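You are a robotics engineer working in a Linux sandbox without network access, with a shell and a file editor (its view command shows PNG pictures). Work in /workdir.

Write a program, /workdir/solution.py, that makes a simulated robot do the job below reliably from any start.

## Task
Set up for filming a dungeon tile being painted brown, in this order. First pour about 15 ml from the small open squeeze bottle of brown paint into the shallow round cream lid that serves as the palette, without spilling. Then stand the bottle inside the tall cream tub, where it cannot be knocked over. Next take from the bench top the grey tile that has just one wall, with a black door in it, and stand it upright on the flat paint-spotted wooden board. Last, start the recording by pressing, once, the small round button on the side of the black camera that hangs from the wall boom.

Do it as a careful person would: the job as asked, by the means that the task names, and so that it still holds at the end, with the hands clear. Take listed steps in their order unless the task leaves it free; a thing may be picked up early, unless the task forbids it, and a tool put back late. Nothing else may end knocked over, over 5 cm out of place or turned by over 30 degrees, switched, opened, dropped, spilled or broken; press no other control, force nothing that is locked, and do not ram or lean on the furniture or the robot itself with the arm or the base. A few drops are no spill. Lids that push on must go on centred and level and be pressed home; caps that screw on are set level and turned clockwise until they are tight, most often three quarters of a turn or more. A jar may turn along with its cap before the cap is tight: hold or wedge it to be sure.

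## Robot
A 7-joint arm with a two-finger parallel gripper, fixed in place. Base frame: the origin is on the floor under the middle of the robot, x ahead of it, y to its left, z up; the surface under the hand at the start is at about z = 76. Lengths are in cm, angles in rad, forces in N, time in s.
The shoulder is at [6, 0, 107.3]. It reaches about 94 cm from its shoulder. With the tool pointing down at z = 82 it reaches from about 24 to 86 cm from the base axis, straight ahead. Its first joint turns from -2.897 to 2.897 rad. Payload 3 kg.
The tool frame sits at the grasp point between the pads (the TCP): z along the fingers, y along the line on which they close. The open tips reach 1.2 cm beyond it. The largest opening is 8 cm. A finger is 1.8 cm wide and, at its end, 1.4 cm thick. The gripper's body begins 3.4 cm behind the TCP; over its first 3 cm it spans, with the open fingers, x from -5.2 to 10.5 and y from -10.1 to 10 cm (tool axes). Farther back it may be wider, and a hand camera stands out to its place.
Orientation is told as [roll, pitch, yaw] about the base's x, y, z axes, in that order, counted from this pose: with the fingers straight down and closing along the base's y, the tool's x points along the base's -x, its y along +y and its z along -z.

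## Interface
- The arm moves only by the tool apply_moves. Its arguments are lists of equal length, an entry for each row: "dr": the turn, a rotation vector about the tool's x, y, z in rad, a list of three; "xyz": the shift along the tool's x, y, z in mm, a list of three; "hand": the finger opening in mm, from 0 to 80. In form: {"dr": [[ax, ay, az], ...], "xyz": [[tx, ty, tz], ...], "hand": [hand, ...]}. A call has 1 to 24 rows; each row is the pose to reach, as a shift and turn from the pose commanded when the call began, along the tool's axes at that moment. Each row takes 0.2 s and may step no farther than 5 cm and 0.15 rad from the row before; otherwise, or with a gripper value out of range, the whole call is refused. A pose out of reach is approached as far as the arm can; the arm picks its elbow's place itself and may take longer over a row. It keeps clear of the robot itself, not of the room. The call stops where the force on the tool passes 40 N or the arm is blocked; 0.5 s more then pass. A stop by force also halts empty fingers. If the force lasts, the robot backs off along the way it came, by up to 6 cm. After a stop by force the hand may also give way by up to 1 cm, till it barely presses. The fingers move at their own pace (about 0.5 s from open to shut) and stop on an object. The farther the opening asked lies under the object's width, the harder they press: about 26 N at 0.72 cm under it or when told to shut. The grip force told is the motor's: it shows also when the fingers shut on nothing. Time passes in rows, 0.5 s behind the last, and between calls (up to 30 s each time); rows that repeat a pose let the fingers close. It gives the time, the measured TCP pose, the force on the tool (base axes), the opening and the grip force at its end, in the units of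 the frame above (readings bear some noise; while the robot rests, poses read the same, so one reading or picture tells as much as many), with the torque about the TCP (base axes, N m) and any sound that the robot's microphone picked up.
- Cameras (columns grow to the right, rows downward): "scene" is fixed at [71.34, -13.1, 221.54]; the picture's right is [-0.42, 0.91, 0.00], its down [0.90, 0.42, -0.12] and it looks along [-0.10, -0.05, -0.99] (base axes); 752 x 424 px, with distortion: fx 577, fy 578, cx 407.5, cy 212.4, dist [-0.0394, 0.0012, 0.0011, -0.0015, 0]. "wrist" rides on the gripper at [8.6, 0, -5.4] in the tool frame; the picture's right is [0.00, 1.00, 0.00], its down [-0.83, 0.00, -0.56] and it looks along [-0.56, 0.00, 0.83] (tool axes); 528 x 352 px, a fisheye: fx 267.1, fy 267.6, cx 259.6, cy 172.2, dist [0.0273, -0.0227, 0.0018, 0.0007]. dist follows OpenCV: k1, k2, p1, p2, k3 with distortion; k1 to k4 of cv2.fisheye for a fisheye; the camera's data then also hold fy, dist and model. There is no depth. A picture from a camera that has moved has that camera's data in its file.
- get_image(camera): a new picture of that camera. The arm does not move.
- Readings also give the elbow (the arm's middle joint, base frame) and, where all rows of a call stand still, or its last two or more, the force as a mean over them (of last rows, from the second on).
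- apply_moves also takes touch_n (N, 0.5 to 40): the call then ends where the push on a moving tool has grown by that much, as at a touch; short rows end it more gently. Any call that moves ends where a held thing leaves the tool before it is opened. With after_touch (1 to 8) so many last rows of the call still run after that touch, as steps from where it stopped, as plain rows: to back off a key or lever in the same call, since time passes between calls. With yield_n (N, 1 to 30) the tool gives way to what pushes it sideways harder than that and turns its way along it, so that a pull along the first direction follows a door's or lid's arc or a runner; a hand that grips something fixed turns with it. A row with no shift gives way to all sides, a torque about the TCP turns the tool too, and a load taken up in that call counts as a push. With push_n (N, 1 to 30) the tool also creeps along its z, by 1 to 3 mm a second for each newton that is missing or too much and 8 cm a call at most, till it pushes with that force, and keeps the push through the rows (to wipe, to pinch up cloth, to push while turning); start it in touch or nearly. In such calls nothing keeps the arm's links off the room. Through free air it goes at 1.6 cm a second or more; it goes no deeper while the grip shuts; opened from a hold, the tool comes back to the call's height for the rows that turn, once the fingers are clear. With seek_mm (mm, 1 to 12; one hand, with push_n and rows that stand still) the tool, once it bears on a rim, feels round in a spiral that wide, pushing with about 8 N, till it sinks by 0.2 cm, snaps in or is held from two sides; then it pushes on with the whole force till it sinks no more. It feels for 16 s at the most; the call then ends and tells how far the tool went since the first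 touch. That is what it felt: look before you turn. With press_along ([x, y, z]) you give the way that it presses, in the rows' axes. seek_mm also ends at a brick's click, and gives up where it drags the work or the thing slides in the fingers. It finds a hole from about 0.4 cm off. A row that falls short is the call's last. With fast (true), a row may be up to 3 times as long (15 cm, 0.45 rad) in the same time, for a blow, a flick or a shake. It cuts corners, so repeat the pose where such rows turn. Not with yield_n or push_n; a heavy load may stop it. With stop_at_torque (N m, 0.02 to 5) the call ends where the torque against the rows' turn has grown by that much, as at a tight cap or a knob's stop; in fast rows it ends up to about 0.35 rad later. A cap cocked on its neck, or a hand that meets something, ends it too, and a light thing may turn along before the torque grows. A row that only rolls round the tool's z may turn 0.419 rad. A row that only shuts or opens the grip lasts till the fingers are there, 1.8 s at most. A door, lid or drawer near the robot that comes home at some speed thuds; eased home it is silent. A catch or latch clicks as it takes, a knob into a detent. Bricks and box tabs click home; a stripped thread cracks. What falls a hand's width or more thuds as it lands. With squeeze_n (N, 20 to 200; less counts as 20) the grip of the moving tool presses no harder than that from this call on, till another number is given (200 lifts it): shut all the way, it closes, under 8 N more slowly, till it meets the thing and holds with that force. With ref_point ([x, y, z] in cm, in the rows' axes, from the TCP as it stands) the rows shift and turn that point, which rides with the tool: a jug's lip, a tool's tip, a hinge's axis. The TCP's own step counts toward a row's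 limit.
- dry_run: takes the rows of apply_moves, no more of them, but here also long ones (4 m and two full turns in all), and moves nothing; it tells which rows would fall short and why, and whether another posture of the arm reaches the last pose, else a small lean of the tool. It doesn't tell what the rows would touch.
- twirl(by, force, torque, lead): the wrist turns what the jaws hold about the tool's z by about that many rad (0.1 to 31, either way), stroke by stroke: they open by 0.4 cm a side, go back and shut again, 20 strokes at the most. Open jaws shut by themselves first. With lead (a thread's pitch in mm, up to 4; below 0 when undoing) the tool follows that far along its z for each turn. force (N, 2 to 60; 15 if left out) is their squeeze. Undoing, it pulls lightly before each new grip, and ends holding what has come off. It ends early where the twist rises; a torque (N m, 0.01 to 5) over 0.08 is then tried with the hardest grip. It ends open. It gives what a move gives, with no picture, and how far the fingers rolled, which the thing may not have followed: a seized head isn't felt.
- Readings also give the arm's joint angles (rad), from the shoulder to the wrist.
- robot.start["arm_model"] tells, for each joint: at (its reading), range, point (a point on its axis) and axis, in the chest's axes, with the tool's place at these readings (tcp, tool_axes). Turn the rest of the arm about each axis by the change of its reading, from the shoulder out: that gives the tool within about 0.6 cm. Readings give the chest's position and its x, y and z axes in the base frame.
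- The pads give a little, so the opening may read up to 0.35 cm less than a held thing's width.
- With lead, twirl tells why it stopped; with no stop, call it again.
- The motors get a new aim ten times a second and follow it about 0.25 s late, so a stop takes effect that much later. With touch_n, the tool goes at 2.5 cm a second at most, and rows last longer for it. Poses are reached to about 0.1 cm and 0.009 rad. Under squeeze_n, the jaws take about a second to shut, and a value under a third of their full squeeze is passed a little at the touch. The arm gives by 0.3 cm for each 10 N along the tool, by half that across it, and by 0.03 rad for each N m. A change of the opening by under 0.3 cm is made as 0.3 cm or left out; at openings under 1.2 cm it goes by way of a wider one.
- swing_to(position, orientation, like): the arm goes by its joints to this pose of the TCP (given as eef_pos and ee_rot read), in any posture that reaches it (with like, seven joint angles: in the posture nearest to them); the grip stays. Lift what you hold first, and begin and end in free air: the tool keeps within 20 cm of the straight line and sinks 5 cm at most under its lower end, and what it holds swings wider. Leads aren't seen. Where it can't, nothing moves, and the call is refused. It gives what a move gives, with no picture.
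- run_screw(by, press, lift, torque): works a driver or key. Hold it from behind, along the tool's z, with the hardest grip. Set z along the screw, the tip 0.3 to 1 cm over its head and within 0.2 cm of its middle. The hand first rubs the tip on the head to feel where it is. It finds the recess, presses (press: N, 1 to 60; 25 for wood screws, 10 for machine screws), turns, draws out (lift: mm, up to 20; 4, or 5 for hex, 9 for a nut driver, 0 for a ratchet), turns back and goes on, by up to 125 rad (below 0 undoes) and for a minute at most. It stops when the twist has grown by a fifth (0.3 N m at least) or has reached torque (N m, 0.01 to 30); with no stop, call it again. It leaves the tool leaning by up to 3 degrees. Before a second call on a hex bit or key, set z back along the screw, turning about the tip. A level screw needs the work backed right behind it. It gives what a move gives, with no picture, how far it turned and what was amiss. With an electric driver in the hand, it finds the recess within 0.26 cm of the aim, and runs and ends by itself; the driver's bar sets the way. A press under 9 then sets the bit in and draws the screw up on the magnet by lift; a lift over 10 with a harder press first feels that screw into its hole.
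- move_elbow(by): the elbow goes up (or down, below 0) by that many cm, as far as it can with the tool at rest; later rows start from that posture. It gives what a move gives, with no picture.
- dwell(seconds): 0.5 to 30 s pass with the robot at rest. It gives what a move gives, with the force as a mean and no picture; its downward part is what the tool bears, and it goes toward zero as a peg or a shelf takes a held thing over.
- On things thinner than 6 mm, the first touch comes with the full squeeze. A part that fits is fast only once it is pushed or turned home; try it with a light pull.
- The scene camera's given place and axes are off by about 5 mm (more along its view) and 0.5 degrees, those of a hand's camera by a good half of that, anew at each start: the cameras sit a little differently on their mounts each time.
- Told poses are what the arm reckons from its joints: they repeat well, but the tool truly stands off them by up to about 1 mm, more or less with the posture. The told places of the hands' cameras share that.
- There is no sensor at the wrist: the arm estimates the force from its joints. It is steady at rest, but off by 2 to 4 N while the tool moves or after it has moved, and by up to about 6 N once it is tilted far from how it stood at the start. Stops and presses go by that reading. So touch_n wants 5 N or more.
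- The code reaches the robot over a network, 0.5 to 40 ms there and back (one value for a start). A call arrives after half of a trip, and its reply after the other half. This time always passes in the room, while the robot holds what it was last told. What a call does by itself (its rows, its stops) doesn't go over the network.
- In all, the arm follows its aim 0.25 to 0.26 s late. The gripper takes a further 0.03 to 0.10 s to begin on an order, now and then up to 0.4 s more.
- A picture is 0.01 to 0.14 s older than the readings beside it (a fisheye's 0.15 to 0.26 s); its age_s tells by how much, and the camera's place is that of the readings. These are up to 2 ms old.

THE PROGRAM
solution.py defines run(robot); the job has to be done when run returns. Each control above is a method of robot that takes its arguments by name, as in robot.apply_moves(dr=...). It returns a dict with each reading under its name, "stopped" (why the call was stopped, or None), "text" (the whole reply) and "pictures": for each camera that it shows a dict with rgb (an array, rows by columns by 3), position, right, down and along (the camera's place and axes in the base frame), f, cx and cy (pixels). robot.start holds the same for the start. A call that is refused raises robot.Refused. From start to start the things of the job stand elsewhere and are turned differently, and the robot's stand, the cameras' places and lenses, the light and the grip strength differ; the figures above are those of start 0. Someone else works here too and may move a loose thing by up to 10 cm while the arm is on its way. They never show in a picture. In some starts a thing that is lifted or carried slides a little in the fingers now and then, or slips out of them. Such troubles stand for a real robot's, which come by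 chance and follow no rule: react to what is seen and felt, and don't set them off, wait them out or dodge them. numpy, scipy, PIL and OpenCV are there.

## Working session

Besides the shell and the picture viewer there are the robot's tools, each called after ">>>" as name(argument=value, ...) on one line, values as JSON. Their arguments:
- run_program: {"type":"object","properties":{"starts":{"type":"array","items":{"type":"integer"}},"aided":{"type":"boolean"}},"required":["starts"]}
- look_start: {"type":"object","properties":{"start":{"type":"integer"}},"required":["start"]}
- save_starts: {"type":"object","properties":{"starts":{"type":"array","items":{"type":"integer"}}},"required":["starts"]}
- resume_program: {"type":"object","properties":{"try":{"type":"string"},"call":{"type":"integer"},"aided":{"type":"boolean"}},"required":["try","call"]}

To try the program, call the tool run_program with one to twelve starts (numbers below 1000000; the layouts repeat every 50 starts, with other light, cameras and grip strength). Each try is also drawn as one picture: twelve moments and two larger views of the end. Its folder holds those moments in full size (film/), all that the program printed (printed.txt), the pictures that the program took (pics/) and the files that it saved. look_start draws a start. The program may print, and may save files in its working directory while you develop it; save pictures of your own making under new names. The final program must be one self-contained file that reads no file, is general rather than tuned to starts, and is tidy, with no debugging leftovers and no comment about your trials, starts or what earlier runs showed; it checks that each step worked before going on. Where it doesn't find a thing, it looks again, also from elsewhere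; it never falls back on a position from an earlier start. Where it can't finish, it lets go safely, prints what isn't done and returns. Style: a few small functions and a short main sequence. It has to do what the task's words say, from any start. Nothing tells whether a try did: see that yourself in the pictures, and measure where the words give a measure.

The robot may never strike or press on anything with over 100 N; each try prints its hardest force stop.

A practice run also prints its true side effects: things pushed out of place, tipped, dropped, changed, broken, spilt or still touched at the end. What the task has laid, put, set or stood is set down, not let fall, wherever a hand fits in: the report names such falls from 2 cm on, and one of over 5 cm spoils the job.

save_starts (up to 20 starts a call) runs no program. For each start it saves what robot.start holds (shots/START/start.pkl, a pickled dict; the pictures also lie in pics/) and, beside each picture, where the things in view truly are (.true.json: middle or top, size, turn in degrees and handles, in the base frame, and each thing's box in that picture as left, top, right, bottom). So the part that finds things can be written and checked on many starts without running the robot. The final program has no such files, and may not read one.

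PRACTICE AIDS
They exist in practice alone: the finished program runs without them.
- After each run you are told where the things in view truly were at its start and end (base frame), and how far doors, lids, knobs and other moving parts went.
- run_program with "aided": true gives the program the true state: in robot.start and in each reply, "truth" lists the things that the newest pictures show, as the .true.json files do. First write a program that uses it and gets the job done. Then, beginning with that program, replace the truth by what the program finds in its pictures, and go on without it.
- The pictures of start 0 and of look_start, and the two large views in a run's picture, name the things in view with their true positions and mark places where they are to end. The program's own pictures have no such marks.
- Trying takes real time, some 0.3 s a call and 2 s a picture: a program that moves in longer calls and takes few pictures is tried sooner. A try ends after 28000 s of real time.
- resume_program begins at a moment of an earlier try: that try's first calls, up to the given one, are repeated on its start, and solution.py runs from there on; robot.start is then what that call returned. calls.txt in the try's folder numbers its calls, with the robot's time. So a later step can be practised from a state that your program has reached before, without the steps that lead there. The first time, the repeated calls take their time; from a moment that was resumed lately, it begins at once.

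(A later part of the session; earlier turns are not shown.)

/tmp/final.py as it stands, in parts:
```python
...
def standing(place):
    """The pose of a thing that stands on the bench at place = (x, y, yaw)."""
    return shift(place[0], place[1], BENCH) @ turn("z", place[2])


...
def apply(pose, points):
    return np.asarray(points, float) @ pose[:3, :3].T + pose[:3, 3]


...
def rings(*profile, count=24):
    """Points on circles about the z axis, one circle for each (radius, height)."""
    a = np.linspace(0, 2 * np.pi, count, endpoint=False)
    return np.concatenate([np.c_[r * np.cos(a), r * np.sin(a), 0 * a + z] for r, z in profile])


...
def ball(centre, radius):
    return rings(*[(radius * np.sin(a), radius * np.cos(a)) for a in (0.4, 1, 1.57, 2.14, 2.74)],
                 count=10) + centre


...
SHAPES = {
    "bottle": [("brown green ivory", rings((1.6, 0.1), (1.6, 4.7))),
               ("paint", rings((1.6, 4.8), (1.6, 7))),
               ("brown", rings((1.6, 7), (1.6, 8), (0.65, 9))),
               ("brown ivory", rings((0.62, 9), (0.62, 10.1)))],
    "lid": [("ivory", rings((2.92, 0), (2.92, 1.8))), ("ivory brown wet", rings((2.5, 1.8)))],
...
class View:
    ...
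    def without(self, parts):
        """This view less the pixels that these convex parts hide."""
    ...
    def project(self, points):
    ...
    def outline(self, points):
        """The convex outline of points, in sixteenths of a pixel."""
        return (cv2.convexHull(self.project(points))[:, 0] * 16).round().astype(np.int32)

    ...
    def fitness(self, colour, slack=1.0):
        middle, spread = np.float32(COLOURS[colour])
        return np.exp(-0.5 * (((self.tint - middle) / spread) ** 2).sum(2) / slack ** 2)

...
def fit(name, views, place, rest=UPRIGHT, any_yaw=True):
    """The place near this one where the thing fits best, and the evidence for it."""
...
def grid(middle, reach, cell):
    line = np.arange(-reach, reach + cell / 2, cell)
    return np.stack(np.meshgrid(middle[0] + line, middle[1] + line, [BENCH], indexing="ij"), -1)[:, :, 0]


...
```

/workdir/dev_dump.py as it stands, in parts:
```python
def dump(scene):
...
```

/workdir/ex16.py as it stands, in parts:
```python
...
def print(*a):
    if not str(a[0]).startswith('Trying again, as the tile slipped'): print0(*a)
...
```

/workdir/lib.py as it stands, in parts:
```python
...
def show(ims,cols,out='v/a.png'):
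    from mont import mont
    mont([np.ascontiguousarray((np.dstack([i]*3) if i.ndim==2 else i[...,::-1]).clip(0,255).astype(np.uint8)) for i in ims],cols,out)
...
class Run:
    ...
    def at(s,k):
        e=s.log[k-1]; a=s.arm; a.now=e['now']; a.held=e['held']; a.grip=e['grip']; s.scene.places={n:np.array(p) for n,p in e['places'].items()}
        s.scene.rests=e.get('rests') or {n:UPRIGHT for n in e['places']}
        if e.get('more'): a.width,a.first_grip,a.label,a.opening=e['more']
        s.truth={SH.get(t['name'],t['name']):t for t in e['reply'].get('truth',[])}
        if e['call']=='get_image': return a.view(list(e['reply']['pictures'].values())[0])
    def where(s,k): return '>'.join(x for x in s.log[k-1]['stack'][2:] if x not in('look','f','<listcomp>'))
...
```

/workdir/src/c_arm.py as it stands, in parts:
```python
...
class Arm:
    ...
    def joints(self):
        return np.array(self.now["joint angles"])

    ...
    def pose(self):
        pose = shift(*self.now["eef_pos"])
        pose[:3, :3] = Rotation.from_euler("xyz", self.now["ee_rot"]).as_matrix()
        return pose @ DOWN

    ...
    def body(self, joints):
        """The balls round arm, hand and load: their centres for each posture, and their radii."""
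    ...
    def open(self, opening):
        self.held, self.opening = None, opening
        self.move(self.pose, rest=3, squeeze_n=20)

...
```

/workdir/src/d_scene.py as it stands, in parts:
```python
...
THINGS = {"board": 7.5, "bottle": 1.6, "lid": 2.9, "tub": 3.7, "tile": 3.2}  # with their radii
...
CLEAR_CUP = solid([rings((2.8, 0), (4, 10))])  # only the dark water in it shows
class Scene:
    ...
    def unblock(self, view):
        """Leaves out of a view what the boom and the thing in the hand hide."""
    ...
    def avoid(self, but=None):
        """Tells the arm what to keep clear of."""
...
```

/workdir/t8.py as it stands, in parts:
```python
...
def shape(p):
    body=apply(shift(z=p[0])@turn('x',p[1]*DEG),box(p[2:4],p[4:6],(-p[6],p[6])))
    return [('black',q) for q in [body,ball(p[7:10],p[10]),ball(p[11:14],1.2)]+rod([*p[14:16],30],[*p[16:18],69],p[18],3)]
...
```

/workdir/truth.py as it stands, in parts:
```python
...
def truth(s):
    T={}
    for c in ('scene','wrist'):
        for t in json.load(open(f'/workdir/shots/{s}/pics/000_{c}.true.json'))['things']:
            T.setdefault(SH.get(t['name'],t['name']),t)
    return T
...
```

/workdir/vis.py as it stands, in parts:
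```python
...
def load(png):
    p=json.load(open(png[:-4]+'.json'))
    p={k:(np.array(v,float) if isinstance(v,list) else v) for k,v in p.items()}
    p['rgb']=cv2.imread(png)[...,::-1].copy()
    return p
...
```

>>> run_program(starts=[629,630,631,632,633,634,635,636,637,638,639], aided=true)

```text
start 629: the program ran to its end; ended at 220 s after 107 calls; force stops 0; side effects: none; picture: runs/077_start629/film.png
truly, at the start (base frame, cm): earth stone paint bottle middle [69.5, -22.5, 81.1], turned 143.0 degrees; palette lid middle [64.1, -46.3, 76.9], turned 4.0 degrees; cream mixing tub middle [80.0, -28.5, 80.0], turned -113.0 degrees; single doorway tile middle [52.8, -37.3, 78.9], turned -41.0 degrees; drying board middle [47.6, -21.9, 76.3], turned 162.0 degrees; overhead camera record key middle [61.3, -46.1, 103.5], slid to -0.0 (shut 0.0, open 0.2)
truly, at the end (base frame, cm): earth stone paint bottle middle [80.0, -28.6, 81.5], turned 93.0 degrees; palette lid middle [64.1, -46.3, 76.9], turned 4.0 degrees; cream mixing tub middle [80.0, -28.5, 80.0], turned -113.0 degrees; single doorway tile middle [47.4, -22.0, 79.5], turned -18.0 degrees; drying board middle [47.6, -21.9, 76.3], turned 162.0 degrees
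truly, parts that move: overhead camera record key slides from 0 (shut) to 2 (open) mm: -0 at the start, -0 to 1.3 on the way, -0 at the end; overhead camera turns from -35 (shut) to 35 (open) degrees: -35 at the start, -35 to -34.9 on the way, -34.9 at the end; camera boom turns from -12 (shut) to 75 (open) degrees: -12 at the start, -12 to -12 on the way, -12 at the end
(87.1/88) | ml 8.7/62 | (87.9/89) | ml 14.4/58 | button [ 61.38 -46.01 103.62] yaw -71 q 0.92 | depth [-0.09 -0.07 -0.02] click | cpu 68

start 630: the program ran to its end; ended at 270 s after 135 calls; force stops 0; side effects: none; picture: runs/077_start630/film.png
truly, at the start (base frame, cm): earth stone paint bottle middle [23.3, 54.5, 81.1], turned 91.0 degrees; palette lid middle [48.9, 46.1, 76.9], turned 123.0 degrees; cream mixing tub middle [48.9, 61.3, 80.0], turned 25.0 degrees; single doorway tile middle [36.8, 65.8, 78.9], turned -93.0 degrees; drying board middle [30.8, 38.6, 76.3], turned -70.0 degrees; overhead camera record key middle [51.1, 56.3, 103.5], slid to -0.0 (shut 0.0, open 0.2)
truly, at the end (base frame, cm): earth stone paint bottle middle [47.8, 61.1, 81.5], turned -44.0 degrees; palette lid middle [48.9, 46.1, 76.9], turned 123.0 degrees; cream mixing tub middle [48.9, 61.3, 80.0], turned 25.0 degrees; single doorway tile middle [30.7, 38.6, 79.5], turned -100.0 degrees; drying board middle [30.8, 38.6, 76.3], turned -70.0 degrees
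truly, parts that move: overhead camera record key slides from 0 (shut) to 2 (open) mm: -0 at the start, -0 to 1.3 on the way, -0 at the end; overhead camera turns from -35 (shut) to 35 (open) degrees: -35 at the start, -35 to -34.8 on the way, -34.8 at the end; camera boom turns from -12 (shut) to 75 (open) degrees: -12 at the start, -12 to -12 on the way, -12 at the end
(86.5/86) | ml 6.6/57 | ml -3.2/31 | ml 8.2/61 | (88.1/88) | ml 15.3/62 | tight | button [ 51.04  56.31 103.38] yaw 18 q 0.91 | depth [-0.03  0.03 -0.07] click | cpu 83

start 631: the program ran to its end; ended at 306 s after 159 calls; force stops 0; side effects: none; picture: runs/077_start631/film.png
truly, at the start (base frame, cm): earth stone paint bottle middle [74.6, 47.2, 81.1], turned 65.0 degrees; palette lid middle [68.2, 30.9, 76.9], turned -128.0 degrees; cream mixing tub middle [56.2, 39.0, 80.0], turned 31.0 degrees; single doorway tile middle [45.3, 42.1, 78.9], turned -55.0 degrees; drying board middle [42.3, 23.8, 76.3], turned 105.0 degrees; overhead camera middle [62.7, 21.7, 102.7], turned to -35.0 degrees (shut -35.0, open 35.0)
truly, at the end (base frame, cm): earth stone paint bottle middle [56.0, 39.1, 81.5], turned 35.0 degrees; palette lid middle [68.2, 30.9, 76.9], turned -128.0 degrees; cream mixing tub middle [56.2, 39.0, 80.0], turned 31.0 degrees; single doorway tile middle [42.1, 23.8, 79.5], turned -90.0 degrees; drying board middle [42.4, 23.9, 76.3], turned 105.0 degrees; overhead camera record key middle [61.8, 24.9, 103.5], slid to -0.0 (shut 0.0, open 0.2)
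truly, parts that move: overhead camera turns from -35 (shut) to 35 (open) degrees: -35 at the start, -35 to -34.9 on the way, -34.9 at the end; camera boom turns from -12 (shut) to 75 (open) degrees: -12 at the start, -12 to -12 on the way, -12 at the end; overhead camera record key slides from 0 (shut) to 2 (open) mm: -0 at the start, -0 to 1.4 on the way, -0 at the end
tight | (87.1/87) | ml 6.9/55 | ml 10.2/64 | (87.9/88) | ml 11.8/45 | ml 12.4/61 | button [ 61.53  25.05 103.38] yaw -26 q 0.95 | depth [ 0.12  0.05 -0.02] click | cpu 89

start 632: the program ran to its end; ended at 264 s after 131 calls; force stops 0; side effects: none; picture: runs/077_start632/film.png
truly, at the start (base frame, cm): earth stone paint bottle middle [60.1, 27.6, 81.1], turned 140.0 degrees; palette lid middle [84.4, 16.3, 76.9], turned 132.0 degrees; cream mixing tub middle [63.8, 41.0, 80.0], turned -173.0 degrees; single doorway tile middle [78.8, 21.9, 78.9], turned 143.0 degrees; drying board middle [56.5, 14.2, 76.3], turned -10.0 degrees; overhead camera middle [80.3, 4.0, 102.7], turned to -35.0 degrees (shut -35.0, open 35.0)
truly, at the end (base frame, cm): earth stone paint bottle middle [63.6, 40.9, 81.5], turned 20.0 degrees; palette lid middle [84.4, 16.3, 76.9], turned 132.0 degrees; cream mixing tub middle [63.8, 41.0, 80.0], turned -173.0 degrees; single doorway tile middle [56.9, 14.2, 79.5], turned 155.0 degrees; drying board middle [56.5, 14.2, 76.3], turned -10.0 degrees
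truly, parts that move: overhead camera turns from -35 (shut) to 35 (open) degrees: -35 at the start, -35 to -35 on the way, -35 at the end; overhead camera record key slides from 0 (shut) to 2 (open) mm: -0 at the start, -0 to 1.4 on the way, -0 at the end
(86.4/85) | ml 9.1/67 | (88.2/87) | ml 11.7/59 | (89.2/88) | ml 16.4/68 | button [ 79.29   7.31 103.38] yaw -28 q 0.92 | depth [0.03 0.03 0.06] click | cpu 71

start 633: the program ran to its end; ended at 399 s after 206 calls; force stops 0; side effects: none; picture: runs/077_start633/film.png
truly, at the start (base frame, cm): earth stone paint bottle middle [58.1, 40.2, 81.1], turned 134.0 degrees; palette lid middle [43.4, 14.1, 76.9], turned -73.0 degrees; cream mixing tub middle [71.6, 50.6, 80.0], turned -53.0 degrees; single doorway tile middle [28.7, 41.4, 78.9], turned 118.0 degrees; drying board middle [32.4, 24.9, 76.3], turned 47.0 degrees; overhead camera middle [55.6, 21.6, 102.7], turned to -35.0 degrees (shut -35.0, open 35.0)
truly, at the end (base frame, cm): earth stone paint bottle middle [71.3, 50.7, 81.5], turned 129.0 degrees; palette lid middle [43.4, 14.1, 76.9], turned -73.0 degrees; cream mixing tub middle [71.6, 50.6, 80.0], turned -53.0 degrees; single doorway tile middle [32.5, 24.8, 79.5], turned 3.0 degrees; drying board middle [32.4, 24.9, 76.3], turned 47.0 degrees; overhead camera middle [55.6, 21.6, 102.7], turned to -35.0 degrees (shut -35.0, open 35.0)
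truly, parts that move: overhead camera turns from -35 (shut) to 35 (open) degrees: -35 at the start, -35 to -35 on the way, -35 at the end; tripod camera shutter key slides from 0 (shut) to 2 (open) mm: -0 at the start, -0 to -0 on the way, -0 at the end; centre unit first drawer slides from 0 (shut) to 110 (open) mm: -0 at the start, -0 to -0 on the way, -0 at the end; centre unit second drawer slides from 0 (shut) to 110 (open) mm: 0 at the start, 0 to 0 on the way, 0 at the end; overhead camera record key slides from 0 (shut) to 2 (open) mm: -0 at the start, -0 to 1.3 on the way, -0 at the end
Trying again, as the tile slipped out of the fingers.
(86.7/85) | ml 9.2/62 | (88.0/87) | ml 7.7/61 | (89.2/88) | ml 9.6/39 | SLID bottle 88 [-0.3  0.  -0.1 -3.8] | follow [ 0.  -0.2 -0.   1.3] -0.56 | ml 22.8/31 | SLID bottle 96 [-0.2 -0.1  0.1 -7.1] | follow [ 0.  -0.   0.1  8.4] -0.60 | ml 14.9/68 | SLID bottle 101 [-0.  -0.1  0.   4.9] | follow [ 0.  -0.   0.3 12.6] -0.58 | SLID bottle 103 [-0.1 -0.1 -0.1  0.9] | MOVED single doorway tile [28.7 41.4 78.9]->[33.5 46.3 78.9] tilt 0 call 120 | lost tile [-0.63 -0.7   0.  ] 0.00 | found tile [33.2 46.3 76. ] up [0. 0. 1.] | STOP 149 travel the held thing left the tool; the commanded pose is now the measured one | found tile [35.1 40.4 76. ] up [0. 0. 1.] | button [ 54.62  24.7  103.42] yaw -27 q 0.96 | depth [-0.15  0.02 -0.02] click | cpu 122

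start 634: the program ran to its end; ended at 374 s after 196 calls; force stops 0; side effects: none; picture: runs/077_start634/film.png
truly, at the start (base frame, cm): earth stone paint bottle middle [25.8, 42.1, 81.1], turned 85.0 degrees; palette lid middle [57.9, 45.3, 76.9], turned -19.0 degrees; cream mixing tub middle [31.5, 86.9, 80.0], turned 46.0 degrees; single doorway tile middle [5.8, 75.2, 78.9], turned 28.0 degrees; drying board middle [7.8, 50.2, 76.3], turned 165.0 degrees; overhead camera record key middle [33.5, 46.1, 103.5], slid to -0.0 (shut 0.0, open 0.2); overhead camera middle [34.4, 42.9, 102.7], turned to -35.0 degrees (shut -35.0, open 35.0); camera boom middle [55.1, 61.0, 142.0], turned to -12.0 degrees (shut -12.0, open 75.0)
truly, at the end (base frame, cm): earth stone paint bottle middle [31.2, 87.0, 81.5], turned -141.0 degrees; palette lid middle [57.9, 45.3, 76.9], turned -19.0 degrees; cream mixing tub middle [31.5, 86.9, 80.0], turned 46.0 degrees; single doorway tile middle [8.0, 50.1, 79.5], turned 30.0 degrees; drying board middle [7.8, 50.2, 76.3], turned 165.0 degrees; overhead camera middle [34.4, 42.9, 102.7], turned to -34.9 degrees (shut -35.0, open 35.0)
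truly, parts that move: overhead camera record key slides from 0 (shut) to 2 (open) mm: -0 at the start, -0 to 1.2 on the way, -0 at the end; overhead camera turns from -35 (shut) to 35 (open) degrees: -35 at the start, -35 to -34.9 on the way, -34.9 at the end; camera boom turns from -12 (shut) to 75 (open) degrees: -12 at the start, -12 to -12 on the way, -12 at the end; spare toggle switch turns from -20 (shut) to 20 (open) degrees: -20 at the start, -20 to -20 on the way, -20 at the end; near unit first drawer slides from 0 (shut) to 110 (open) mm: 0 at the start, 0 to 0 on the way, 0 at the end
Trying again, as the bottle slipped out of the fingers.
STOP 30 take stopped in row 6: the held thing left the tool; the commanded pose is now t | found bottle [25.8 41.2 76. ] up [0. 0. 1.] | (86.8/86) | ml 9.1/62 | (88.2/88) | ml 15.7/51 | ml 13.9/51 | ml 24.2/22/0.8 | MOVED single doorway tile [ 5.8 75.2 78.9]->[ 6.8 70.  78.9] tilt 0 call 141 | lost tile [-0.79 -1.95 -0.06] 0.03 | found tile [ 6.6 70.3 76. ] up [0. 0. 1.] | button [ 33.54  46.09 103.6 ] yaw -29 q 0.91 | depth [-0.12  0.01 -0.  ] click | cpu 115

start 635: the program ran to its end; ended at 354 s after 186 calls; force stops 0; side effects: none; picture: runs/077_start635/film.png
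truly, at the start (base frame, cm): earth stone paint bottle middle [18.0, -76.1, 81.1], turned -109.0 degrees; palette lid middle [5.3, -75.4, 76.9], turned -34.0 degrees; cream mixing tub middle [33.0, -59.8, 80.0], turned 67.0 degrees; single doorway tile middle [23.8, -55.1, 78.9], turned 113.0 degrees; drying board middle [-1.0, -64.7, 76.3], turned 62.0 degrees; overhead camera record key middle [10.8, -75.9, 103.5], slid to -0.0 (shut 0.0, open 0.2); overhead camera middle [7.5, -76.8, 102.7], turned to -35.0 degrees (shut -35.0, open 35.0)
truly, at the end (base frame, cm): earth stone paint bottle middle [32.9, -59.7, 81.5], turned -84.0 degrees; palette lid middle [5.3, -75.4, 76.9], turned -34.0 degrees; cream mixing tub middle [33.0, -59.8, 80.0], turned 67.0 degrees; single doorway tile middle [-0.8, -64.6, 79.5], turned 92.0 degrees; drying board middle [-1.0, -64.7, 76.3], turned 62.0 degrees
truly, parts that move: overhead camera record key slides from 0 (shut) to 2 (open) mm: -0 at the start, -0 to 1.3 on the way, -0 at the end; overhead camera turns from -35 (shut) to 35 (open) degrees: -35 at the start, -35 to -34.9 on the way, -34.9 at the end; camera boom turns from -12 (shut) to 75 (open) degrees: -12 at the start, -12 to -12 on the way, -12 at the end; tripod camera shutter key slides from 0 (shut) to 2 (open) mm: -0 at the start, -0 to -0 on the way, -0 at the end; tripod camera record key slides from 0 (shut) to 2 (open) mm: -0 at the start, -0 to -0 on the way, -0 at the end
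(86.7/86) | ml 6.7/52 | ml 4.2/44 | ml 8.0/60 | (87.7/86) | ml 8.1/55 | ml 8.2/42 | ml 8.6/58 | (89.3/89) | ml 18.2/57/0.8 | ml 13.6/44 | ml 22.0/38 | button [ 11.01 -75.87 103.55] yaw -115 q 0.91 | depth [ 0.   -0.05 -0.01] click | cpu 89

start 636: the program ran to its end; ended at 344 s after 172 calls; force stops 0; side effects: none; picture: runs/077_start636/film.png
truly, at the start (base frame, cm): earth stone paint bottle middle [58.6, 30.6, 81.1], turned 136.0 degrees; palette lid middle [43.7, 16.6, 76.9], turned 93.0 degrees; cream mixing tub middle [77.1, 52.1, 80.0], turned 36.0 degrees; single doorway tile middle [35.1, 37.3, 78.9], turned 92.0 degrees; drying board middle [51.4, 4.8, 76.3], turned -140.0 degrees; overhead camera middle [62.7, 14.6, 102.7], turned to -35.0 degrees (shut -35.0, open 35.0)
truly, at the end (base frame, cm): earth stone paint bottle middle [77.1, 52.1, 81.5], turned -133.0 degrees; palette lid middle [43.7, 16.6, 76.9], turned 93.0 degrees; cream mixing tub middle [77.1, 52.1, 80.0], turned 36.0 degrees; single doorway tile middle [51.4, 4.6, 79.5], turned 41.0 degrees; drying board middle [51.4, 4.8, 76.3], turned -140.0 degrees; overhead camera middle [62.7, 14.6, 102.7], turned to -34.6 degrees (shut -35.0, open 35.0)
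truly, parts that move: overhead camera turns from -35 (shut) to 35 (open) degrees: -35 at the start, -35 to -34.6 on the way, -34.6 at the end; overhead camera record key slides from 0 (shut) to 2 (open) mm: -0 at the start, -0 to 1.4 on the way, -0 at the end; camera boom turns from -12 (shut) to 75 (open) degrees: -12 at the start, -12 to -12 on the way, -12 at the end; near unit fifth drawer slides from 0 (shut) to 110 (open) mm: 0 at the start, 0 to 0 on the way, 0 at the end; near unit fourth drawer slides from 0 (shut) to 110 (open) mm: 0 at the start, 0 to 0 on the way, 0 at the end; near unit sixth drawer slides from 0 (shut) to 110 (open) mm: 0 at the start, 0 to 0 on the way, 0 at the end; near unit third drawer slides from 0 (shut) to 110 (open) mm: 0 at the start, 0 to 0 on the way, 0 at the end; near unit second drawer slides from 0 (shut) to 110 (open) mm: 0 at the start, 0 to 0 on the way, 0 at the end
Trying again, as the bottle slipped out of the fingers.
STOP 29 take stopped in row 4: the held thing left the tool; the commanded pose is now t | found bottle [58.5 30.1 76. ] up [0. 0. 1.] | (87.1/86) | ml 8.0/56 | ml 6.6/64 | (87.8/88) | ml 10.0/46 | ml 8.3/39 | ml 14.2/62 | tight | button [ 61.67  17.75 103.42] yaw -28 q 0.95 | depth [-0.03 -0.01 -0.03] click | cpu 184

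start 637: the program ran to its end; ended at 342 s after 150 calls; force stops 0; side effects: none; picture: runs/077_start637/film.png
truly, at the start (base frame, cm): earth stone paint bottle middle [72.8, 41.7, 81.1], turned -104.0 degrees; palette lid middle [72.6, 16.1, 76.9], turned -168.0 degrees; cream mixing tub middle [73.9, 30.1, 80.0], turned 151.0 degrees; single doorway tile middle [36.8, 53.0, 78.9], turned -86.0 degrees; drying board middle [48.6, 19.2, 76.3], turned -54.0 degrees; overhead camera middle [73.3, 11.0, 102.7], turned to -35.0 degrees (shut -35.0, open 35.0)
truly, at the end (base frame, cm): earth stone paint bottle middle [73.8, 30.1, 81.5], turned -59.0 degrees; palette lid middle [72.6, 16.1, 76.9], turned -168.0 degrees; cream mixing tub middle [73.9, 30.1, 80.0], turned 151.0 degrees; single doorway tile middle [48.5, 19.3, 79.5], turned -114.0 degrees; drying board middle [48.7, 19.2, 76.3], turned -54.0 degrees; overhead camera middle [73.3, 11.0, 102.7], turned to -35.0 degrees (shut -35.0, open 35.0)
truly, parts that move: overhead camera turns from -35 (shut) to 35 (open) degrees: -35 at the start, -35 to -35 on the way, -35 at the end; overhead camera record key slides from 0 (shut) to 2 (open) mm: -0 at the start, -0 to 1.3 on the way, -0 at the end; camera boom turns from -12 (shut) to 75 (open) degrees: -12 at the start, -12 to -12 on the way, -12 at the end
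survey missed tile | survey missed tile | (86.5/86) | ml 8.1/65 | (88.1/87) | ml 11.8/60 | (89.2/88) | ml 14.4/61 | button [ 72.27  14.23 103.38] yaw -31 q 0.95 | depth [-0.02  0.   -0.  ] click | cpu 156

start 638: the program ran to its end; ended at 261 s after 132 calls; force stops 0; side effects: none; picture: runs/077_start638/film.png
truly, at the start (base frame, cm): earth stone paint bottle middle [62.2, 40.5, 81.1], turned -167.0 degrees; palette lid middle [74.5, 24.5, 76.9], turned -64.0 degrees; cream mixing tub middle [68.2, 56.5, 80.0], turned -94.0 degrees; single doorway tile middle [49.4, 33.2, 78.9], turned 158.0 degrees; drying board middle [45.5, 18.2, 76.3], turned -11.0 degrees
truly, at the end (base frame, cm): earth stone paint bottle middle [68.0, 56.3, 81.5], turned 163.0 degrees; palette lid middle [74.5, 24.5, 76.9], turned -64.0 degrees; cream mixing tub middle [68.2, 56.5, 80.0], turned -94.0 degrees; single doorway tile middle [45.6, 18.4, 79.5], turned 154.0 degrees; drying board middle [45.5, 18.2, 76.3], turned -11.0 degrees; overhead camera middle [76.8, 7.5, 102.7], turned to -34.3 degrees (shut -35.0, open 35.0)
truly, parts that move: overhead camera record key slides from 0 (shut) to 2 (open) mm: -0 at the start, -0 to 1.4 on the way, -0 at the end; overhead camera turns from -35 (shut) to 35 (open) degrees: -35 at the start, -35 to -34.3 on the way, -34.3 at the end
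survey missed camera | (86.7/86) | ml 4.1/43 | ml 9.6/59 | (88.2/88) | ml 12.5/44 | ml 14.4/64 | button [ 75.82  11.03 103.38] yaw -28 q 0.94 | depth [ 0.06  0.08 -0.05] click | cpu 97

start 639: the program ran to its end; ended at 334 s after 174 calls; force stops 0; side effects: towel roll tipped; towel roll was pushed out of place; towel sheets was pushed out of place; picture: runs/077_start639/film.png
truly, at the start (base frame, cm): earth stone paint bottle middle [72.2, 30.1, 81.1], turned 173.0 degrees; palette lid middle [72.4, 2.6, 76.9], turned -156.0 degrees; cream mixing tub middle [74.8, 37.5, 80.0], turned -89.0 degrees; single doorway tile middle [63.3, 52.8, 78.9], turned -150.0 degrees; drying board middle [49.0, 39.9, 76.3], turned 105.0 degrees; overhead camera middle [54.6, 16.0, 102.7], turned to -35.0 degrees (shut -35.0, open 35.0); camera boom middle [82.1, 14.2, 142.0], turned to -12.0 degrees (shut -12.0, open 75.0); corner doorway tile middle [61.5, 10.8, 78.9], turned 160.0 degrees; castle grey paint bottle cap middle [64.5, -9.5, 87.5], turned -150.0 degrees
truly, at the end (base frame, cm): earth stone paint bottle middle [85.0, 36.6, 81.5], turned -95.0 degrees; palette lid middle [72.4, 2.6, 76.9], turned -156.0 degrees; cream mixing tub middle [84.7, 36.7, 80.0], turned -94.0 degrees; single doorway tile middle [48.8, 40.0, 79.5], turned -151.0 degrees; drying board middle [49.0, 39.9, 76.3], turned 105.0 degrees; overhead camera middle [54.6, 16.0, 102.7], turned to -35.0 degrees (shut -35.0, open 35.0)
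truly, parts that move: overhead camera turns from -35 (shut) to 35 (open) degrees: -35 at the start, -35 to -35 on the way, -35 at the end; camera boom turns from -12 (shut) to 75 (open) degrees: -12 at the start, -12 to -12 on the way, -12 at the end; spare toggle switch turns from -20 (shut) to 20 (open) degrees: -20 at the start, -20 to -20 on the way, -20 at the end; wing unit fourth drawer slides from 0 (shut) to 110 (open) mm: 0 at the start, 0 to 0 on the way, 0 at the end; tripod camera record key slides from 0 (shut) to 2 (open) mm: -0 at the start, -0 to -0 on the way, -0 at the end; wing unit third drawer slides from 0 (shut) to 110 (open) mm: 0 at the start, 0 to 0 on the way, 0 at the end; centre unit third drawer slides from 0 (shut) to 110 (open) mm: 0 at the start, 0 to 0 on the way, 0 at the end; centre unit fourth drawer slides from 0 (shut) to 110 (open) mm: 0 at the start, 0 to 0 on the way, 0 at the end
tight | dim bottle [-0.4   0.07  0.  ] 0.39 | tight | MOVED cream mixing tub [74.8 37.5 80. ]->[84.7 36.7 80. ] tilt 0 call 32 | MOVED paper towel roll [ 86.9 -12.4  90.1]->[ 87.8 -12.9  90.5] tilt 4 call 47 | MOVED paper towel roll [ 87.8 -12.9  90.5]->[ 89.3 -13.5  91. ] tilt 10 call 50 | (87.0/86) | MOVED paper towel roll [ 89.3 -13.5  91. ]->[ 86.9 -13.1  90.1] tilt 0 call 57 | ml 8.8/69 | MOVED paper towel roll [ 86.9 -13.1  90.1]->[ 87.8 -13.4  90.5] tilt 4 call 62 | MOVED paper towel roll [ 87.8 -13.4  90.5]->[ 89.4 -14.   91.1] tilt 10 call 65 | (87.8/86) | MOVED paper towel roll [ 89.4 -14.   91.1]->[ 81.1 -11.1  90.1] tilt 0 call 72 | MOVED long liner brush [ 76.7 -18.8  76.3]->[ 75.7 -19.3  76.3] tilt 0 call 72 | ml 9.9/64 | MOVED paper towel roll [ 81.1 -11.1  90.1]->[ 86.2 -12.9  91.5] tilt 21 call 77 | (88.9/88) | ml 12.7/56 | MOVED paper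 towel roll [ 86.2 -12.9  91.5]->[ 94.2 -21.7  82.6] tilt 89 call 92 | ml 24.3/27/0.7 | ml 10.8/41 | lost tub [ 1.33 -0.37  0.  ] 0.19 | found tub [85.1 36.5 76. ] up [0. 0. 1.] | button [ 56.29  18.88 103.45] yaw -72 q 0.96 | depth [-0.12 -0.    0.04] click | cpu 92
```

```bash
cd /workdir && export OMP_NUM_THREADS=1 OPENBLAS_NUM_THREADS=1; cat > t119.py <<'EOF'
from lib import *
import lib
note=brief=lambda *a:None
lib.note=lib.brief=note
r=Run(sys.argv[1]); arm,scene=r.arm,r.scene
G=np.array([86.9,-12.4])
for k in range(42,52):
    r.at(k); scene.avoid('lid'); c,rad=arm.body(arm.joints[None]); c=c[0]
    room=arm.obstacles.query(c)[0]-rad
    d=np.hypot(np.maximum(np.linalg.norm(c[:,:2]-G,axis=1)-6,0),np.maximum(c[:,2]-104,0))-rad
    print(k,r.where(k)[-22:],'model',room.min().round(2),room.argmin(),'true',d.min().round(2),d.argmin(),c[d.argmin()].round(1),rad[d.argmin()],arm.now['force'],{n[:12]:(t['centre'],t['size'],t['tilt']) for n,t in r.truth.items() if 'towel roll' in n})
np.set_printoptions(linewidth=200)
print(scene.heights[87+115-9:87+115+10,-12+115-9:-12+115+10].astype(int))
ks=[k for k in r.pics if k<48 and r.log[k-1]['args']['camera']=='wrist']+[r.pics[1]]
ims=[]
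for k in ks:
    v=r.at(k); im=v.camera['rgb'].copy()
    free = (view:=v).fitness("mat") + v.fitness("floor")
    free=cv2.erode(cv2.medianBlur(np.uint8(free*v.open>0.06+v.fitness('black')),7),np.ones((5,5)))
    P=apply(standing([*G,0]),rings((6,0),(6,28)))
    if ((P-v.eye)@v.axes[2]).min()<1: continue
    m=cv2.fillConvexPoly(np.zeros(free.shape,np.uint8),v.outline(P),1,shift=4)
    im[(m>0)&(free>0)]=(255,0,0); cv2.polylines(im,[v.outline(P)],True,(255,0,255),1,cv2.LINE_AA,4); cv2.putText(im,str(k),(20,20),0,.6,(255,255,0))
    ims.append(cv2.resize(im,(420,280)))
show(ims,3)
EOF
python3 t119.py 077_start639; grep option runs/077_start639/notes.txt
```

```text
42 >reach>go>travel>swing model 4.09 13 true 7.16 33 [ 77.7  -7.2 111.8] 1.9 [-0.6, -1.2, -0.7] {'paper towel ': ([86.9, -12.4, 90.1], [12.9, 12.9, 28.3], 0)}
43 >reach>go>travel>swing model 2.13 9 true 9.56 13 [70.4 -4.1 88.6] 2.9 [-0.1, -0.9, -0.7] {'paper towel ': ([86.9, -12.4, 90.1], [12.9, 12.9, 28.3], 0)}
44 n>reach>go>travel>wait model 2.13 9 true 9.56 13 [70.4 -4.1 88.6] 2.9 [-0.1, -0.9, -0.6] {'paper towel ': ([86.9, -12.4, 90.1], [12.9, 12.9, 28.3], 0)}
45 _portion>reach>confirm model 2.13 9 true 9.56 13 [70.4 -4.1 88.6] 2.9 [-0.1, -0.9, -0.6] {'paper towel ': ([86.9, -12.4, 90.1], [12.9, 12.9, 28.3], 0)}
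46 empt>pour_portion>move model 0.91 33 true -2.16 11 [ 77.6 -11.9  98.7] 5.5 [0.2, -2.1, -1.3] {'paper towel ': ([87.8, -12.9, 90.5], [12.9, 12.9, 28.3], 4)}
47 mpt>pour_portion>watch model 0.91 33 true -2.16 11 [ 77.6 -11.9  98.7] 5.5 [0.2, -2.1, -1.3] {'paper towel ': ([87.8, -12.9, 90.5], [12.9, 12.9, 28.3], 4)}
48 empt>pour_portion>move model 0.96 33 true -3.98 11 [ 79.4 -12.9  96.4] 5.5 [0.9, -2.3, -1.1] {'paper towel ': ([89.3, -13.5, 91.0], [12.9, 12.9, 28.3], 10)}
49 empt>pour_portion>wait model 0.96 33 true -3.98 11 [ 79.4 -12.9  96.4] 5.5 [1.0, -2.2, -1.1] {'paper towel ': ([89.3, -13.5, 91.0], [12.9, 12.9, 28.3], 10)}
50 mpt>pour_portion>watch model 0.96 33 true -3.98 11 [ 79.4 -12.9  96.4] 5.5 [1.0, -2.2, -1.1] {'paper towel ': ([89.3, -13.5, 91.0], [12.9, 12.9, 28.3], 10)}
51 empt>pour_portion>wait model 0.93 33 true -3.98 11 [ 79.4 -12.9  96.4] 5.5 [0.8, -2.3, -1.1] {'paper towel ': ([89.3, -13.5, 91.0], [12.9, 12.9, 28.3], 10)}
[[ 0  0  0  0  0  0  0  0  0  0  0  0  0  0  0  0  0  0  0]
 [ 0  0  0  0  0  0  0  0  0  0  0  0  0  0  0  0  0  0  0]
 [ 0  0  0  0  0  0  0  0  0  0  0  0  0  0  0  0  0  0  0]
 [ 0  0  0  0  0  6  0  0  0  0  0  0  0  0  0  0  0  0  0]
 [ 0  0  0  7  7  7  7  0  0  0  0  0  0  0  0  0  0  0  0]
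 [ 0  0  7  9  0  0  0  0  0  0  0  0  0  0  0  0  0  0  0]
 [ 9  9 10  9 10  0  0  0  0  0  0  0  0  0  0  0  0  0  0]
 [10 10 10  9  0  0  0  9  9  9  9  0  0  0  0  0  0  0  0]
 [10  9  0  9  9  9  9  9  7  6  6  0  0  0  0  0  0  0  0]
 [ 9  9  9  9  9  7  6  9  9 42 42 42 42  9  7  0  0  0  0]
 [ 9  9  6  6  9  9 42 42 42 42 42 42  9  0  0  0  0  0  0]
 [ 6  9  9 42 42 42 42 42 42 42 42 42  0  0  0  0  0  0  0]
 [42 42 42 42 42 42 42 42 42 42 42 42  0  0  0  0  0  0  0]
 [42 42 42 42 42 42 42 42 42 42 42 42  0  0  0  0  0  0  0]
 [42 42 42 42 42 42 42 42 42 42 42 42  0  0  0  0  0  0  0]
 [42 42 42 42 42 42 42 42 42 42 42  0  0  0  0  0  0  0  0]
 [42 42 42 42 42 42 42 42 42 42 42  0  0  0  0  0  0  0  0]
 [42 42 42 42 42 42 42 42 42  0  0  0  0  0  0  0  0  0  0]
 [42 42 42 42 42 42 42  0  0  0  0  0  0  0  0  0  0  0  0]]
pour option [5.76 0.6  4.4  0.  ]
pour option [5.76 0.6  4.4  0.  ]
pour option [5.76 0.6  4.4  0.  ]
```

View /workdir/v/a.png

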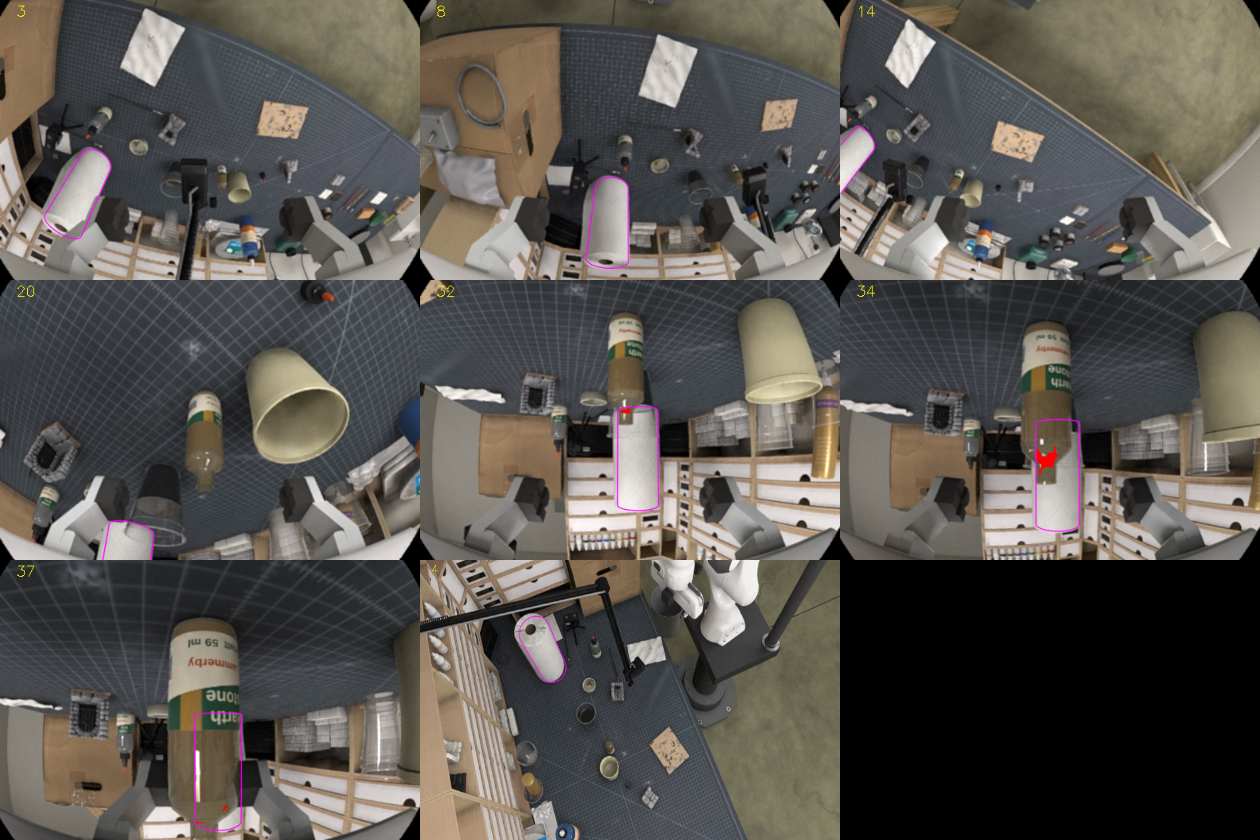

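```bash
cd /workdir && export OMP_NUM_THREADS=1 OPENBLAS_NUM_THREADS=1; python3 - <<'EOF'
import pickle,collections
N=collections.OrderedDict()
for f in ('077_start639','076_start627','077_start635'):
    st,log,_=pickle.load(open(f'runs/{f}/log.pkl','rb'))
    for r in [st]+[e['reply'] for e in log[:14]]:
        for t in r.get('truth',[]):
            if 'size' in t and t['centre'][2]+t['size'][2]/2>80 and t['centre'][2]-t['size'][2]/2<79: N.setdefault(t['name'],(t['size'],t.get('foot_top_z'),t.get('tilt')))
for k,v in N.items(): print(k,v)
EOF
```

```text
earth stone paint bottle ([3.2, 3.2, 10.1], [76.0, 86.1], 0)
cream mixing tub ([7.4, 7.2, 8.0], [76.0, 84.0], 0)
single doorway tile ([5.1, 5.1, 5.9], [76.0, 81.9], 0)
corner doorway tile ([5.1, 5.1, 5.9], [76.0, 81.9], 0)
```

```bash
cd /workdir && python3 - <<'EOF'
import pickle,collections,glob
N=collections.OrderedDict()
for f in sorted(glob.glob('runs/07[5-7]*'))[::3]:
    st,log,_=pickle.load(open(f'{f}/log.pkl','rb'))
    for r in [st]+[e['reply'] for e in log]:
        for t in r.get('truth',[]):
            if 'size' in t and 'foot_top_z' in t and t['foot_top_z'][1]>80 and t['foot_top_z'][0]<79: N.setdefault(t['name'],[t['size'],t.get('foot_top_z'),t.get('tilt'),set()])[3].add(f[-3:])
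for k,v in N.items(): print(k,v[:3],len(v[3]))
EOF
sed -n 1,30p truth.py | cut -c1-200
```

```text
earth stone paint bottle [[3.2, 3.2, 10.1], [76.0, 86.1], 0] 11
cream mixing tub [[7.4, 7.2, 8.0], [76.0, 84.0], 0] 11
single doorway tile [[5.1, 5.1, 5.9], [76.0, 81.9], 0] 11
blue acrylic bottle [[6.3, 6.3, 19.5], [76.0, 95.5], 0] 11
rinse water cup [[7.5, 7.3, 10.0], [76.0, 86.0], 0] 11
corner doorway tile [[5.1, 5.1, 5.9], [76.0, 81.9], 0] 11
gold paint bottle [[4.4, 4.4, 15.5], [78.3, 94.5], 172] 10
clear mixing cup [[7.5, 7.3, 10.0], [78.8, 88.8], 0] 11
clear drip cup [[7.5, 7.3, 10.0], [76.0, 86.0], 0] 11
castle grey paint bottle [[4.0, 4.0, 10.3], [76.0, 86.3], 0] 11
tripod camera [[9.3, 9.3, 13.5], [75.8, 89.2], 0] 8
black ink pot [[4.8, 4.8, 4.1], [76.0, 80.1], 0] 11
black primer pot [[4.8, 4.8, 4.1], [76.0, 80.1], 0] 7
brown paint pot [[4.8, 4.8, 4.1], [76.0, 80.1], 0] 3
paper towel roll [[12.9, 12.9, 28.3], [76.0, 104.3], 0] 4
taped cardboard carton [[40.0, 31.1, 29.4], [76.0, 105.4], 0] 1
grey paint pot [[4.8, 4.8, 4.1], [76.0, 80.1], 0] 1
plaster floor cast [[5.6, 7.5, 2.4], [78.9, 81.3], 0] 1
import pickle,json,numpy as np,os
from vis import *
SH={'earth stone paint bottle':'bottle','palette lid':'lid','cream mixing tub':'tub','single doorway tile':'tile','drying board':'board','overhead camera record key':'key','overhead camera':'cam'}
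def truth(s):
    T={}
    for c in ('scene','wrist'):
        for t in json.load(open(f'/workdir/shots/{s}/pics/000_{c}.true.json'))['things']:
            T.setdefault(SH.get(t['name'],t['name']),t)
    return T
def rz(a): return np.array([[np.cos(a),-np.sin(a),0],[np.sin(a),np.cos(a),0],[0,0,1]])
def start(s): return pickle.load(open(f'/workdir/shots/{s}/start.pkl','rb'))
def bench(s):
    "key xy (z=0), yaw"
    if os.path.exists('/workdir/bench.json'):
        B=json.load(open('/workdir/bench.json'))
        if str(s) in B: return np.array(B[str(s)][:2]+[0]),B[str(s)][2]
    T=truth(s); q=np.pi/4
    if 'key' in T:
        a=T['key']['axis']; y=np.round((np.arctan2(a[1],a[0])-np.arctan2(-.94,.33))/q)*q
        return np.array(T['key']['centre'])*[1,1,0],y
    if 'cam' in T:
        a=T['cam']['axis']; y=np.round((np.arctan2(a[1],a[0])-np.arctan2(-.31,-.9))/q)*q
        y=(y+np.pi)%(2*np.pi)-np.pi
        return (np.array(T['cam']['centre'])+rz(y)@[1.7,2.9,0])*[1,1,0],y
```

```bash
cd /workdir && export OMP_NUM_THREADS=1 OPENBLAS_NUM_THREADS=1; cat > t122.py <<'EOF'
# cache the views of runs for carving tests
from lib import *
import lib
note=brief=lambda *a:None
lib.note=lib.brief=note
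CL={'blue acrylic bottle':'blue','rinse water cup':'rinse','gold paint bottle':'gold','clear mixing cup':'mix','clear drip cup':'drip','castle grey paint bottle':'grey','paper towel roll':'roll','corner doorway tile':'corner'}
for f in sys.argv[1:]:
    r=Run(f); arm=r.arm; T={}
    for rep in [r.start]+[e['reply'] for e in r.log]:
        for t in rep.get('truth',[]):
            if t['name'] in CL: T.setdefault(CL[t['name']],t)
    S=[k for k in r.pics if r.where(k)=='survey']; V=[r.at(k) for k in S]
    r.at(S[-1]+1); P=r.scene.places; hand,above=V[::2],V[1::2][-2:]
    U=[r.scene.unblock(v) for v in hand+above]
    a,b=(fit('board',s,P['board'],any_yaw=False)[0] for s in (U[:len(hand)],U[len(hand):])); drift=np.clip(a-b,-2.5,2.5)*(1,1,0)
    out=[]
    def pack(v,k,survey):
        if v.camera['model']!='fisheye': v.eye=v.eye+drift
        c={n:v.camera[n] for n in v.camera if n!='rgb'}
        sc=r.scene; known={n:sc.pose(n) for n in sc.places}
        if arm.held: known[arm.held]=arm.pose@np.linalg.inv(arm.grip)
        out.append(dict(k=k,survey=survey,cam=c,eye=v.eye,axes=v.axes,open=np.uint8(v.open),known=known,held=arm.held,**{n:np.float16(v.fitness(n)) for n in('mat','floor','black')}))
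    for v in hand+above: pack(v,0,True)
    for k in r.pics:
        if k>S[-1] and not r.where(k).endswith('take'):
            pack(r.at(k),k,False)
    pickle.dump((T,P,r.scene.cups,out),open(f'/tmp/carve_{f}.pkl','wb'))
EOF
df -h /tmp | tail -1; python3 t122.py $(ls runs | grep -E "^07[05]") & python3 t122.py $(ls runs | grep -E "^07[67]"); wait; du -sh /tmp/carve_* | tail -1; ls /tmp/carve_* | wc -l
```

```text
/dev/vda        252G   12G   70G  14% /
55M	/tmp/carve_077_start639.pkl
41
```

```bash
cd /workdir && export OMP_NUM_THREADS=1 OPENBLAS_NUM_THREADS=1; cat > t123.py <<'EOF'
from lib import *
class V(View):
    def __init__(s,e): s.camera=e['cam']; s.eye=e['eye']; s.axes=e['axes']; s.open=np.float32(e['open']); s.e=e
    def fitness(s,n): return np.float32(s.e[n])
PAD={n:[(p[:,None]+ball(0,0.3)[::7]).reshape(-1,3) for _,p in SHAPES[n]] for n in SHAPES}
cells=grid((0,0),115,1.0); levels=np.arange(0,42,1.5)
def carve(H,view,dip=0,mask=(),floordip=0,floornear=True):
    e=view.e
    names=[n for n in e['known'] if n in mask or n==e['held'] and mask or (e['survey'] and n=='camera')]
    view=view.without([apply(e['known'][n],p) for n in names for p in PAD[n]])
    disc=cv2.getStructuringElement(cv2.MORPH_ELLIPSE,(5,5))
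    F=[np.pad(cv2.erode(cv2.medianBlur(np.uint8((view.fitness('mat')+w*view.fitness('floor'))*view.open>0.06+view.fitness('black')),7),disc),1) for w in (0,1 if e['survey'] or floornear else 0)]
    for level in levels:
        rows,columns=np.nonzero(H>level); P=cells[rows,columns]+(0,0,level)
        u,v=np.clip(view.project(P)+1.5,0,np.array(F[0].shape[::-1])-1).astype(int).T
        d=np.degrees(np.arcsin((view.eye-P)[:,2]/np.linalg.norm(view.eye-P,axis=1)))
        ok=np.where(d>floordip,F[1][v,u],F[0][v,u])*(d>dip)>0
        H[rows[ok],columns[ok]]=level
ALL=('bottle','lid','tub','tile','camera')
VAR=eval(sys.argv[1]); res={k:[] for k in range(len(VAR))}
for f in sorted(glob.glob('/tmp/carve_*'))[int(sys.argv[2])::2]:
    T,P,cups,out=pickle.load(open(f,'rb')); views=[V(e) for e in out]
    for i,kw in enumerate(VAR):
        H=np.where(np.linalg.norm(cells[...,:2],axis=2)>33,42.,0.); done=False; mid=None
        for v in views:
            if not v.e['survey'] and not done:
                done=True
                for n,rad in THINGS.items(): H[np.linalg.norm(cells[...,:2]-P[n][:2],axis=2)<rad+2]=0
            if '639' in f and v.e['k']>46: break
            carve(H,v,**kw)
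        full=levels+0.1<H[...,None]; full[...,0]=False; r,c,l=np.nonzero(full)
        tree=cKDTree(np.concatenate([cells[r,c]+levels[l,None]*(0,0,1)]+[apply(standing(p),CLEAR_CUP) for p in cups]))
        un={}
        for n,t in T.items():
            pts=rings(*[(min(t['size'][:2])/2*(0.85 if n in('rinse','mix','drip') else 1),z) for z in np.linspace(t['foot_top_z'][0]+2,t['foot_top_z'][1]-(2.5 if n in('blue','gold','grey') else 0),6)])+(*t['centre'][:2],0)
            un[n]=tree.query(pts)[0].max()
        near=np.min([np.linalg.norm(cells[...,:2]-P[n][:2],axis=2) for n in THINGS],0)<15
        res[i].append((f[-7:-4],un,H[near].mean()))
pickle.dump((VAR,res),open(f'/tmp/res{sys.argv[2]}.pkl','wb'))
EOF
cat > t124.py <<'EOF'
import pickle,numpy as np
(VAR,a),(_,b)=[pickle.load(open(f'/tmp/res{i}.pkl','rb')) for i in (0,1)]
for i,kw in enumerate(VAR):
    R=a[i]+b[i]; print(kw,'mean height',round(np.mean([r[2] for r in R]),2))
    for n in ('roll','blue','gold','grey','rinse','corner','mix','drip'):
        L=sorted([(r[1][n],r[0]) for r in R if n in r[1]])[::-1]; print('   ',n,len(L),'median %.1f'%np.median([x for x,_ in L]),' '.join(f'{x:.1f}@{s}' for x,s in L[:5]))
EOF
V="[dict(dip=-90,floordip=-90),dict(dip=15),dict(dip=15,mask=ALL),dict(dip=15,mask=ALL,floornear=False)]"; python3 t123.py "$V" 0 & python3 t123.py "$V" 1; wait; python3 t124.py
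```

```text
Still running in the background as job /tmp/bash_jobs.1000/0b82ae799111 (pid 15438).
```

```bash
cat /tmp/bash_jobs.1000/0b82ae799111/stdout /tmp/bash_jobs.1000/0b82ae799111/stderr
```

```text
{'dip': -90, 'floordip': -90} mean height 0.2
    roll 12 median 1.0 6.7@639 3.3@631 2.4@612 2.1@630 1.8@627
    blue 41 median 1.1 10.1@627 9.6@601 7.8@600 7.5@639 5.9@637
    gold 39 median 2.2 9.8@620 8.7@625 7.9@624 7.9@636 7.9@628
    grey 41 median 1.1 4.9@632 2.8@627 2.8@637 2.7@612 2.4@631
    rinse 41 median 1.1 1.6@601 1.6@630 1.5@622 1.3@609 1.3@629
    corner 41 median 1.6 14.4@630 5.0@603 4.7@637 4.1@610 4.0@631
    mix 40 median 2.1 12.0@615 8.7@614 8.6@607 8.0@634 7.7@626
    drip 40 median 2.3 10.1@620 9.0@629 8.5@625 8.0@611 7.8@628
{'dip': 15} mean height 0.24
    roll 12 median 0.8 2.4@612 1.1@634 1.0@630 0.9@622 0.9@639
    blue 41 median 1.0 9.6@601 8.2@627 7.8@600 5.2@634 4.2@637
    gold 39 median 1.8 7.9@624 7.9@636 7.3@628 6.6@611 6.0@615
    grey 41 median 1.1 2.8@627 2.7@612 2.2@602 2.0@712 1.4@635
    rinse 41 median 1.1 1.6@601 1.6@630 1.5@622 1.3@609 1.3@629
    corner 41 median 1.6 14.4@630 5.0@603 4.1@610 3.6@634 3.4@631
    mix 40 median 1.9 8.0@634 5.6@615 5.2@608 4.6@624 2.9@614
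    drip 40 median 1.7 7.6@624 7.5@636 7.2@611 7.0@628 5.7@615
{'dip': 15, 'mask': ('bottle', 'lid', 'tub', 'tile', 'camera')} mean height 0.51
    roll 12 median 0.8 1.2@612 1.1@634 1.0@630 0.9@622 0.9@639
    blue 41 median 0.9 1.7@616 1.5@612 1.5@627 1.2@607 1.2@632
    gold 39 median 1.7 2.4@612 2.2@621 2.2@639 2.2@610 1.9@616
    grey 41 median 1.1 1.5@712 1.5@612 1.4@635 1.4@638 1.4@602
    rinse 41 median 1.0 1.6@601 1.6@630 1.5@622 1.3@609 1.3@629
    corner 41 median 1.6 3.0@627 2.9@602 2.8@634 2.5@639 2.4@612
    mix 40 median 1.7 2.9@623 2.6@612 2.5@601 2.5@602 2.4@638
    drip 40 median 1.4 3.1@601 2.4@639 2.3@621 2.3@612 2.2@610
{'dip': 15, 'mask': ('bottle', 'lid', 'tub', 'tile', 'camera'), 'floornear': False} mean height 0.52
    roll 12 median 0.8 1.2@612 1.1@634 1.0@630 0.9@622 0.9@639
    blue 41 median 0.9 1.7@616 1.5@612 1.2@607 1.2@632 1.1@626
    gold 39 median 1.7 2.4@612 2.2@621 2.2@639 2.2@610 1.9@616
    grey 41 median 1.1 1.5@712 1.5@612 1.4@635 1.4@638 1.4@602
    rinse 41 median 1.0 1.6@601 1.6@630 1.5@622 1.3@609 1.3@629
    corner 41 median 1.6 3.0@627 2.9@602 2.8@634 2.5@639 2.4@612
    mix 40 median 1.7 2.9@623 2.6@612 2.5@601 2.5@602 2.4@638
    drip 40 median 1.4 3.1@601 2.4@639 2.3@621 2.3@612 2.2@610
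```

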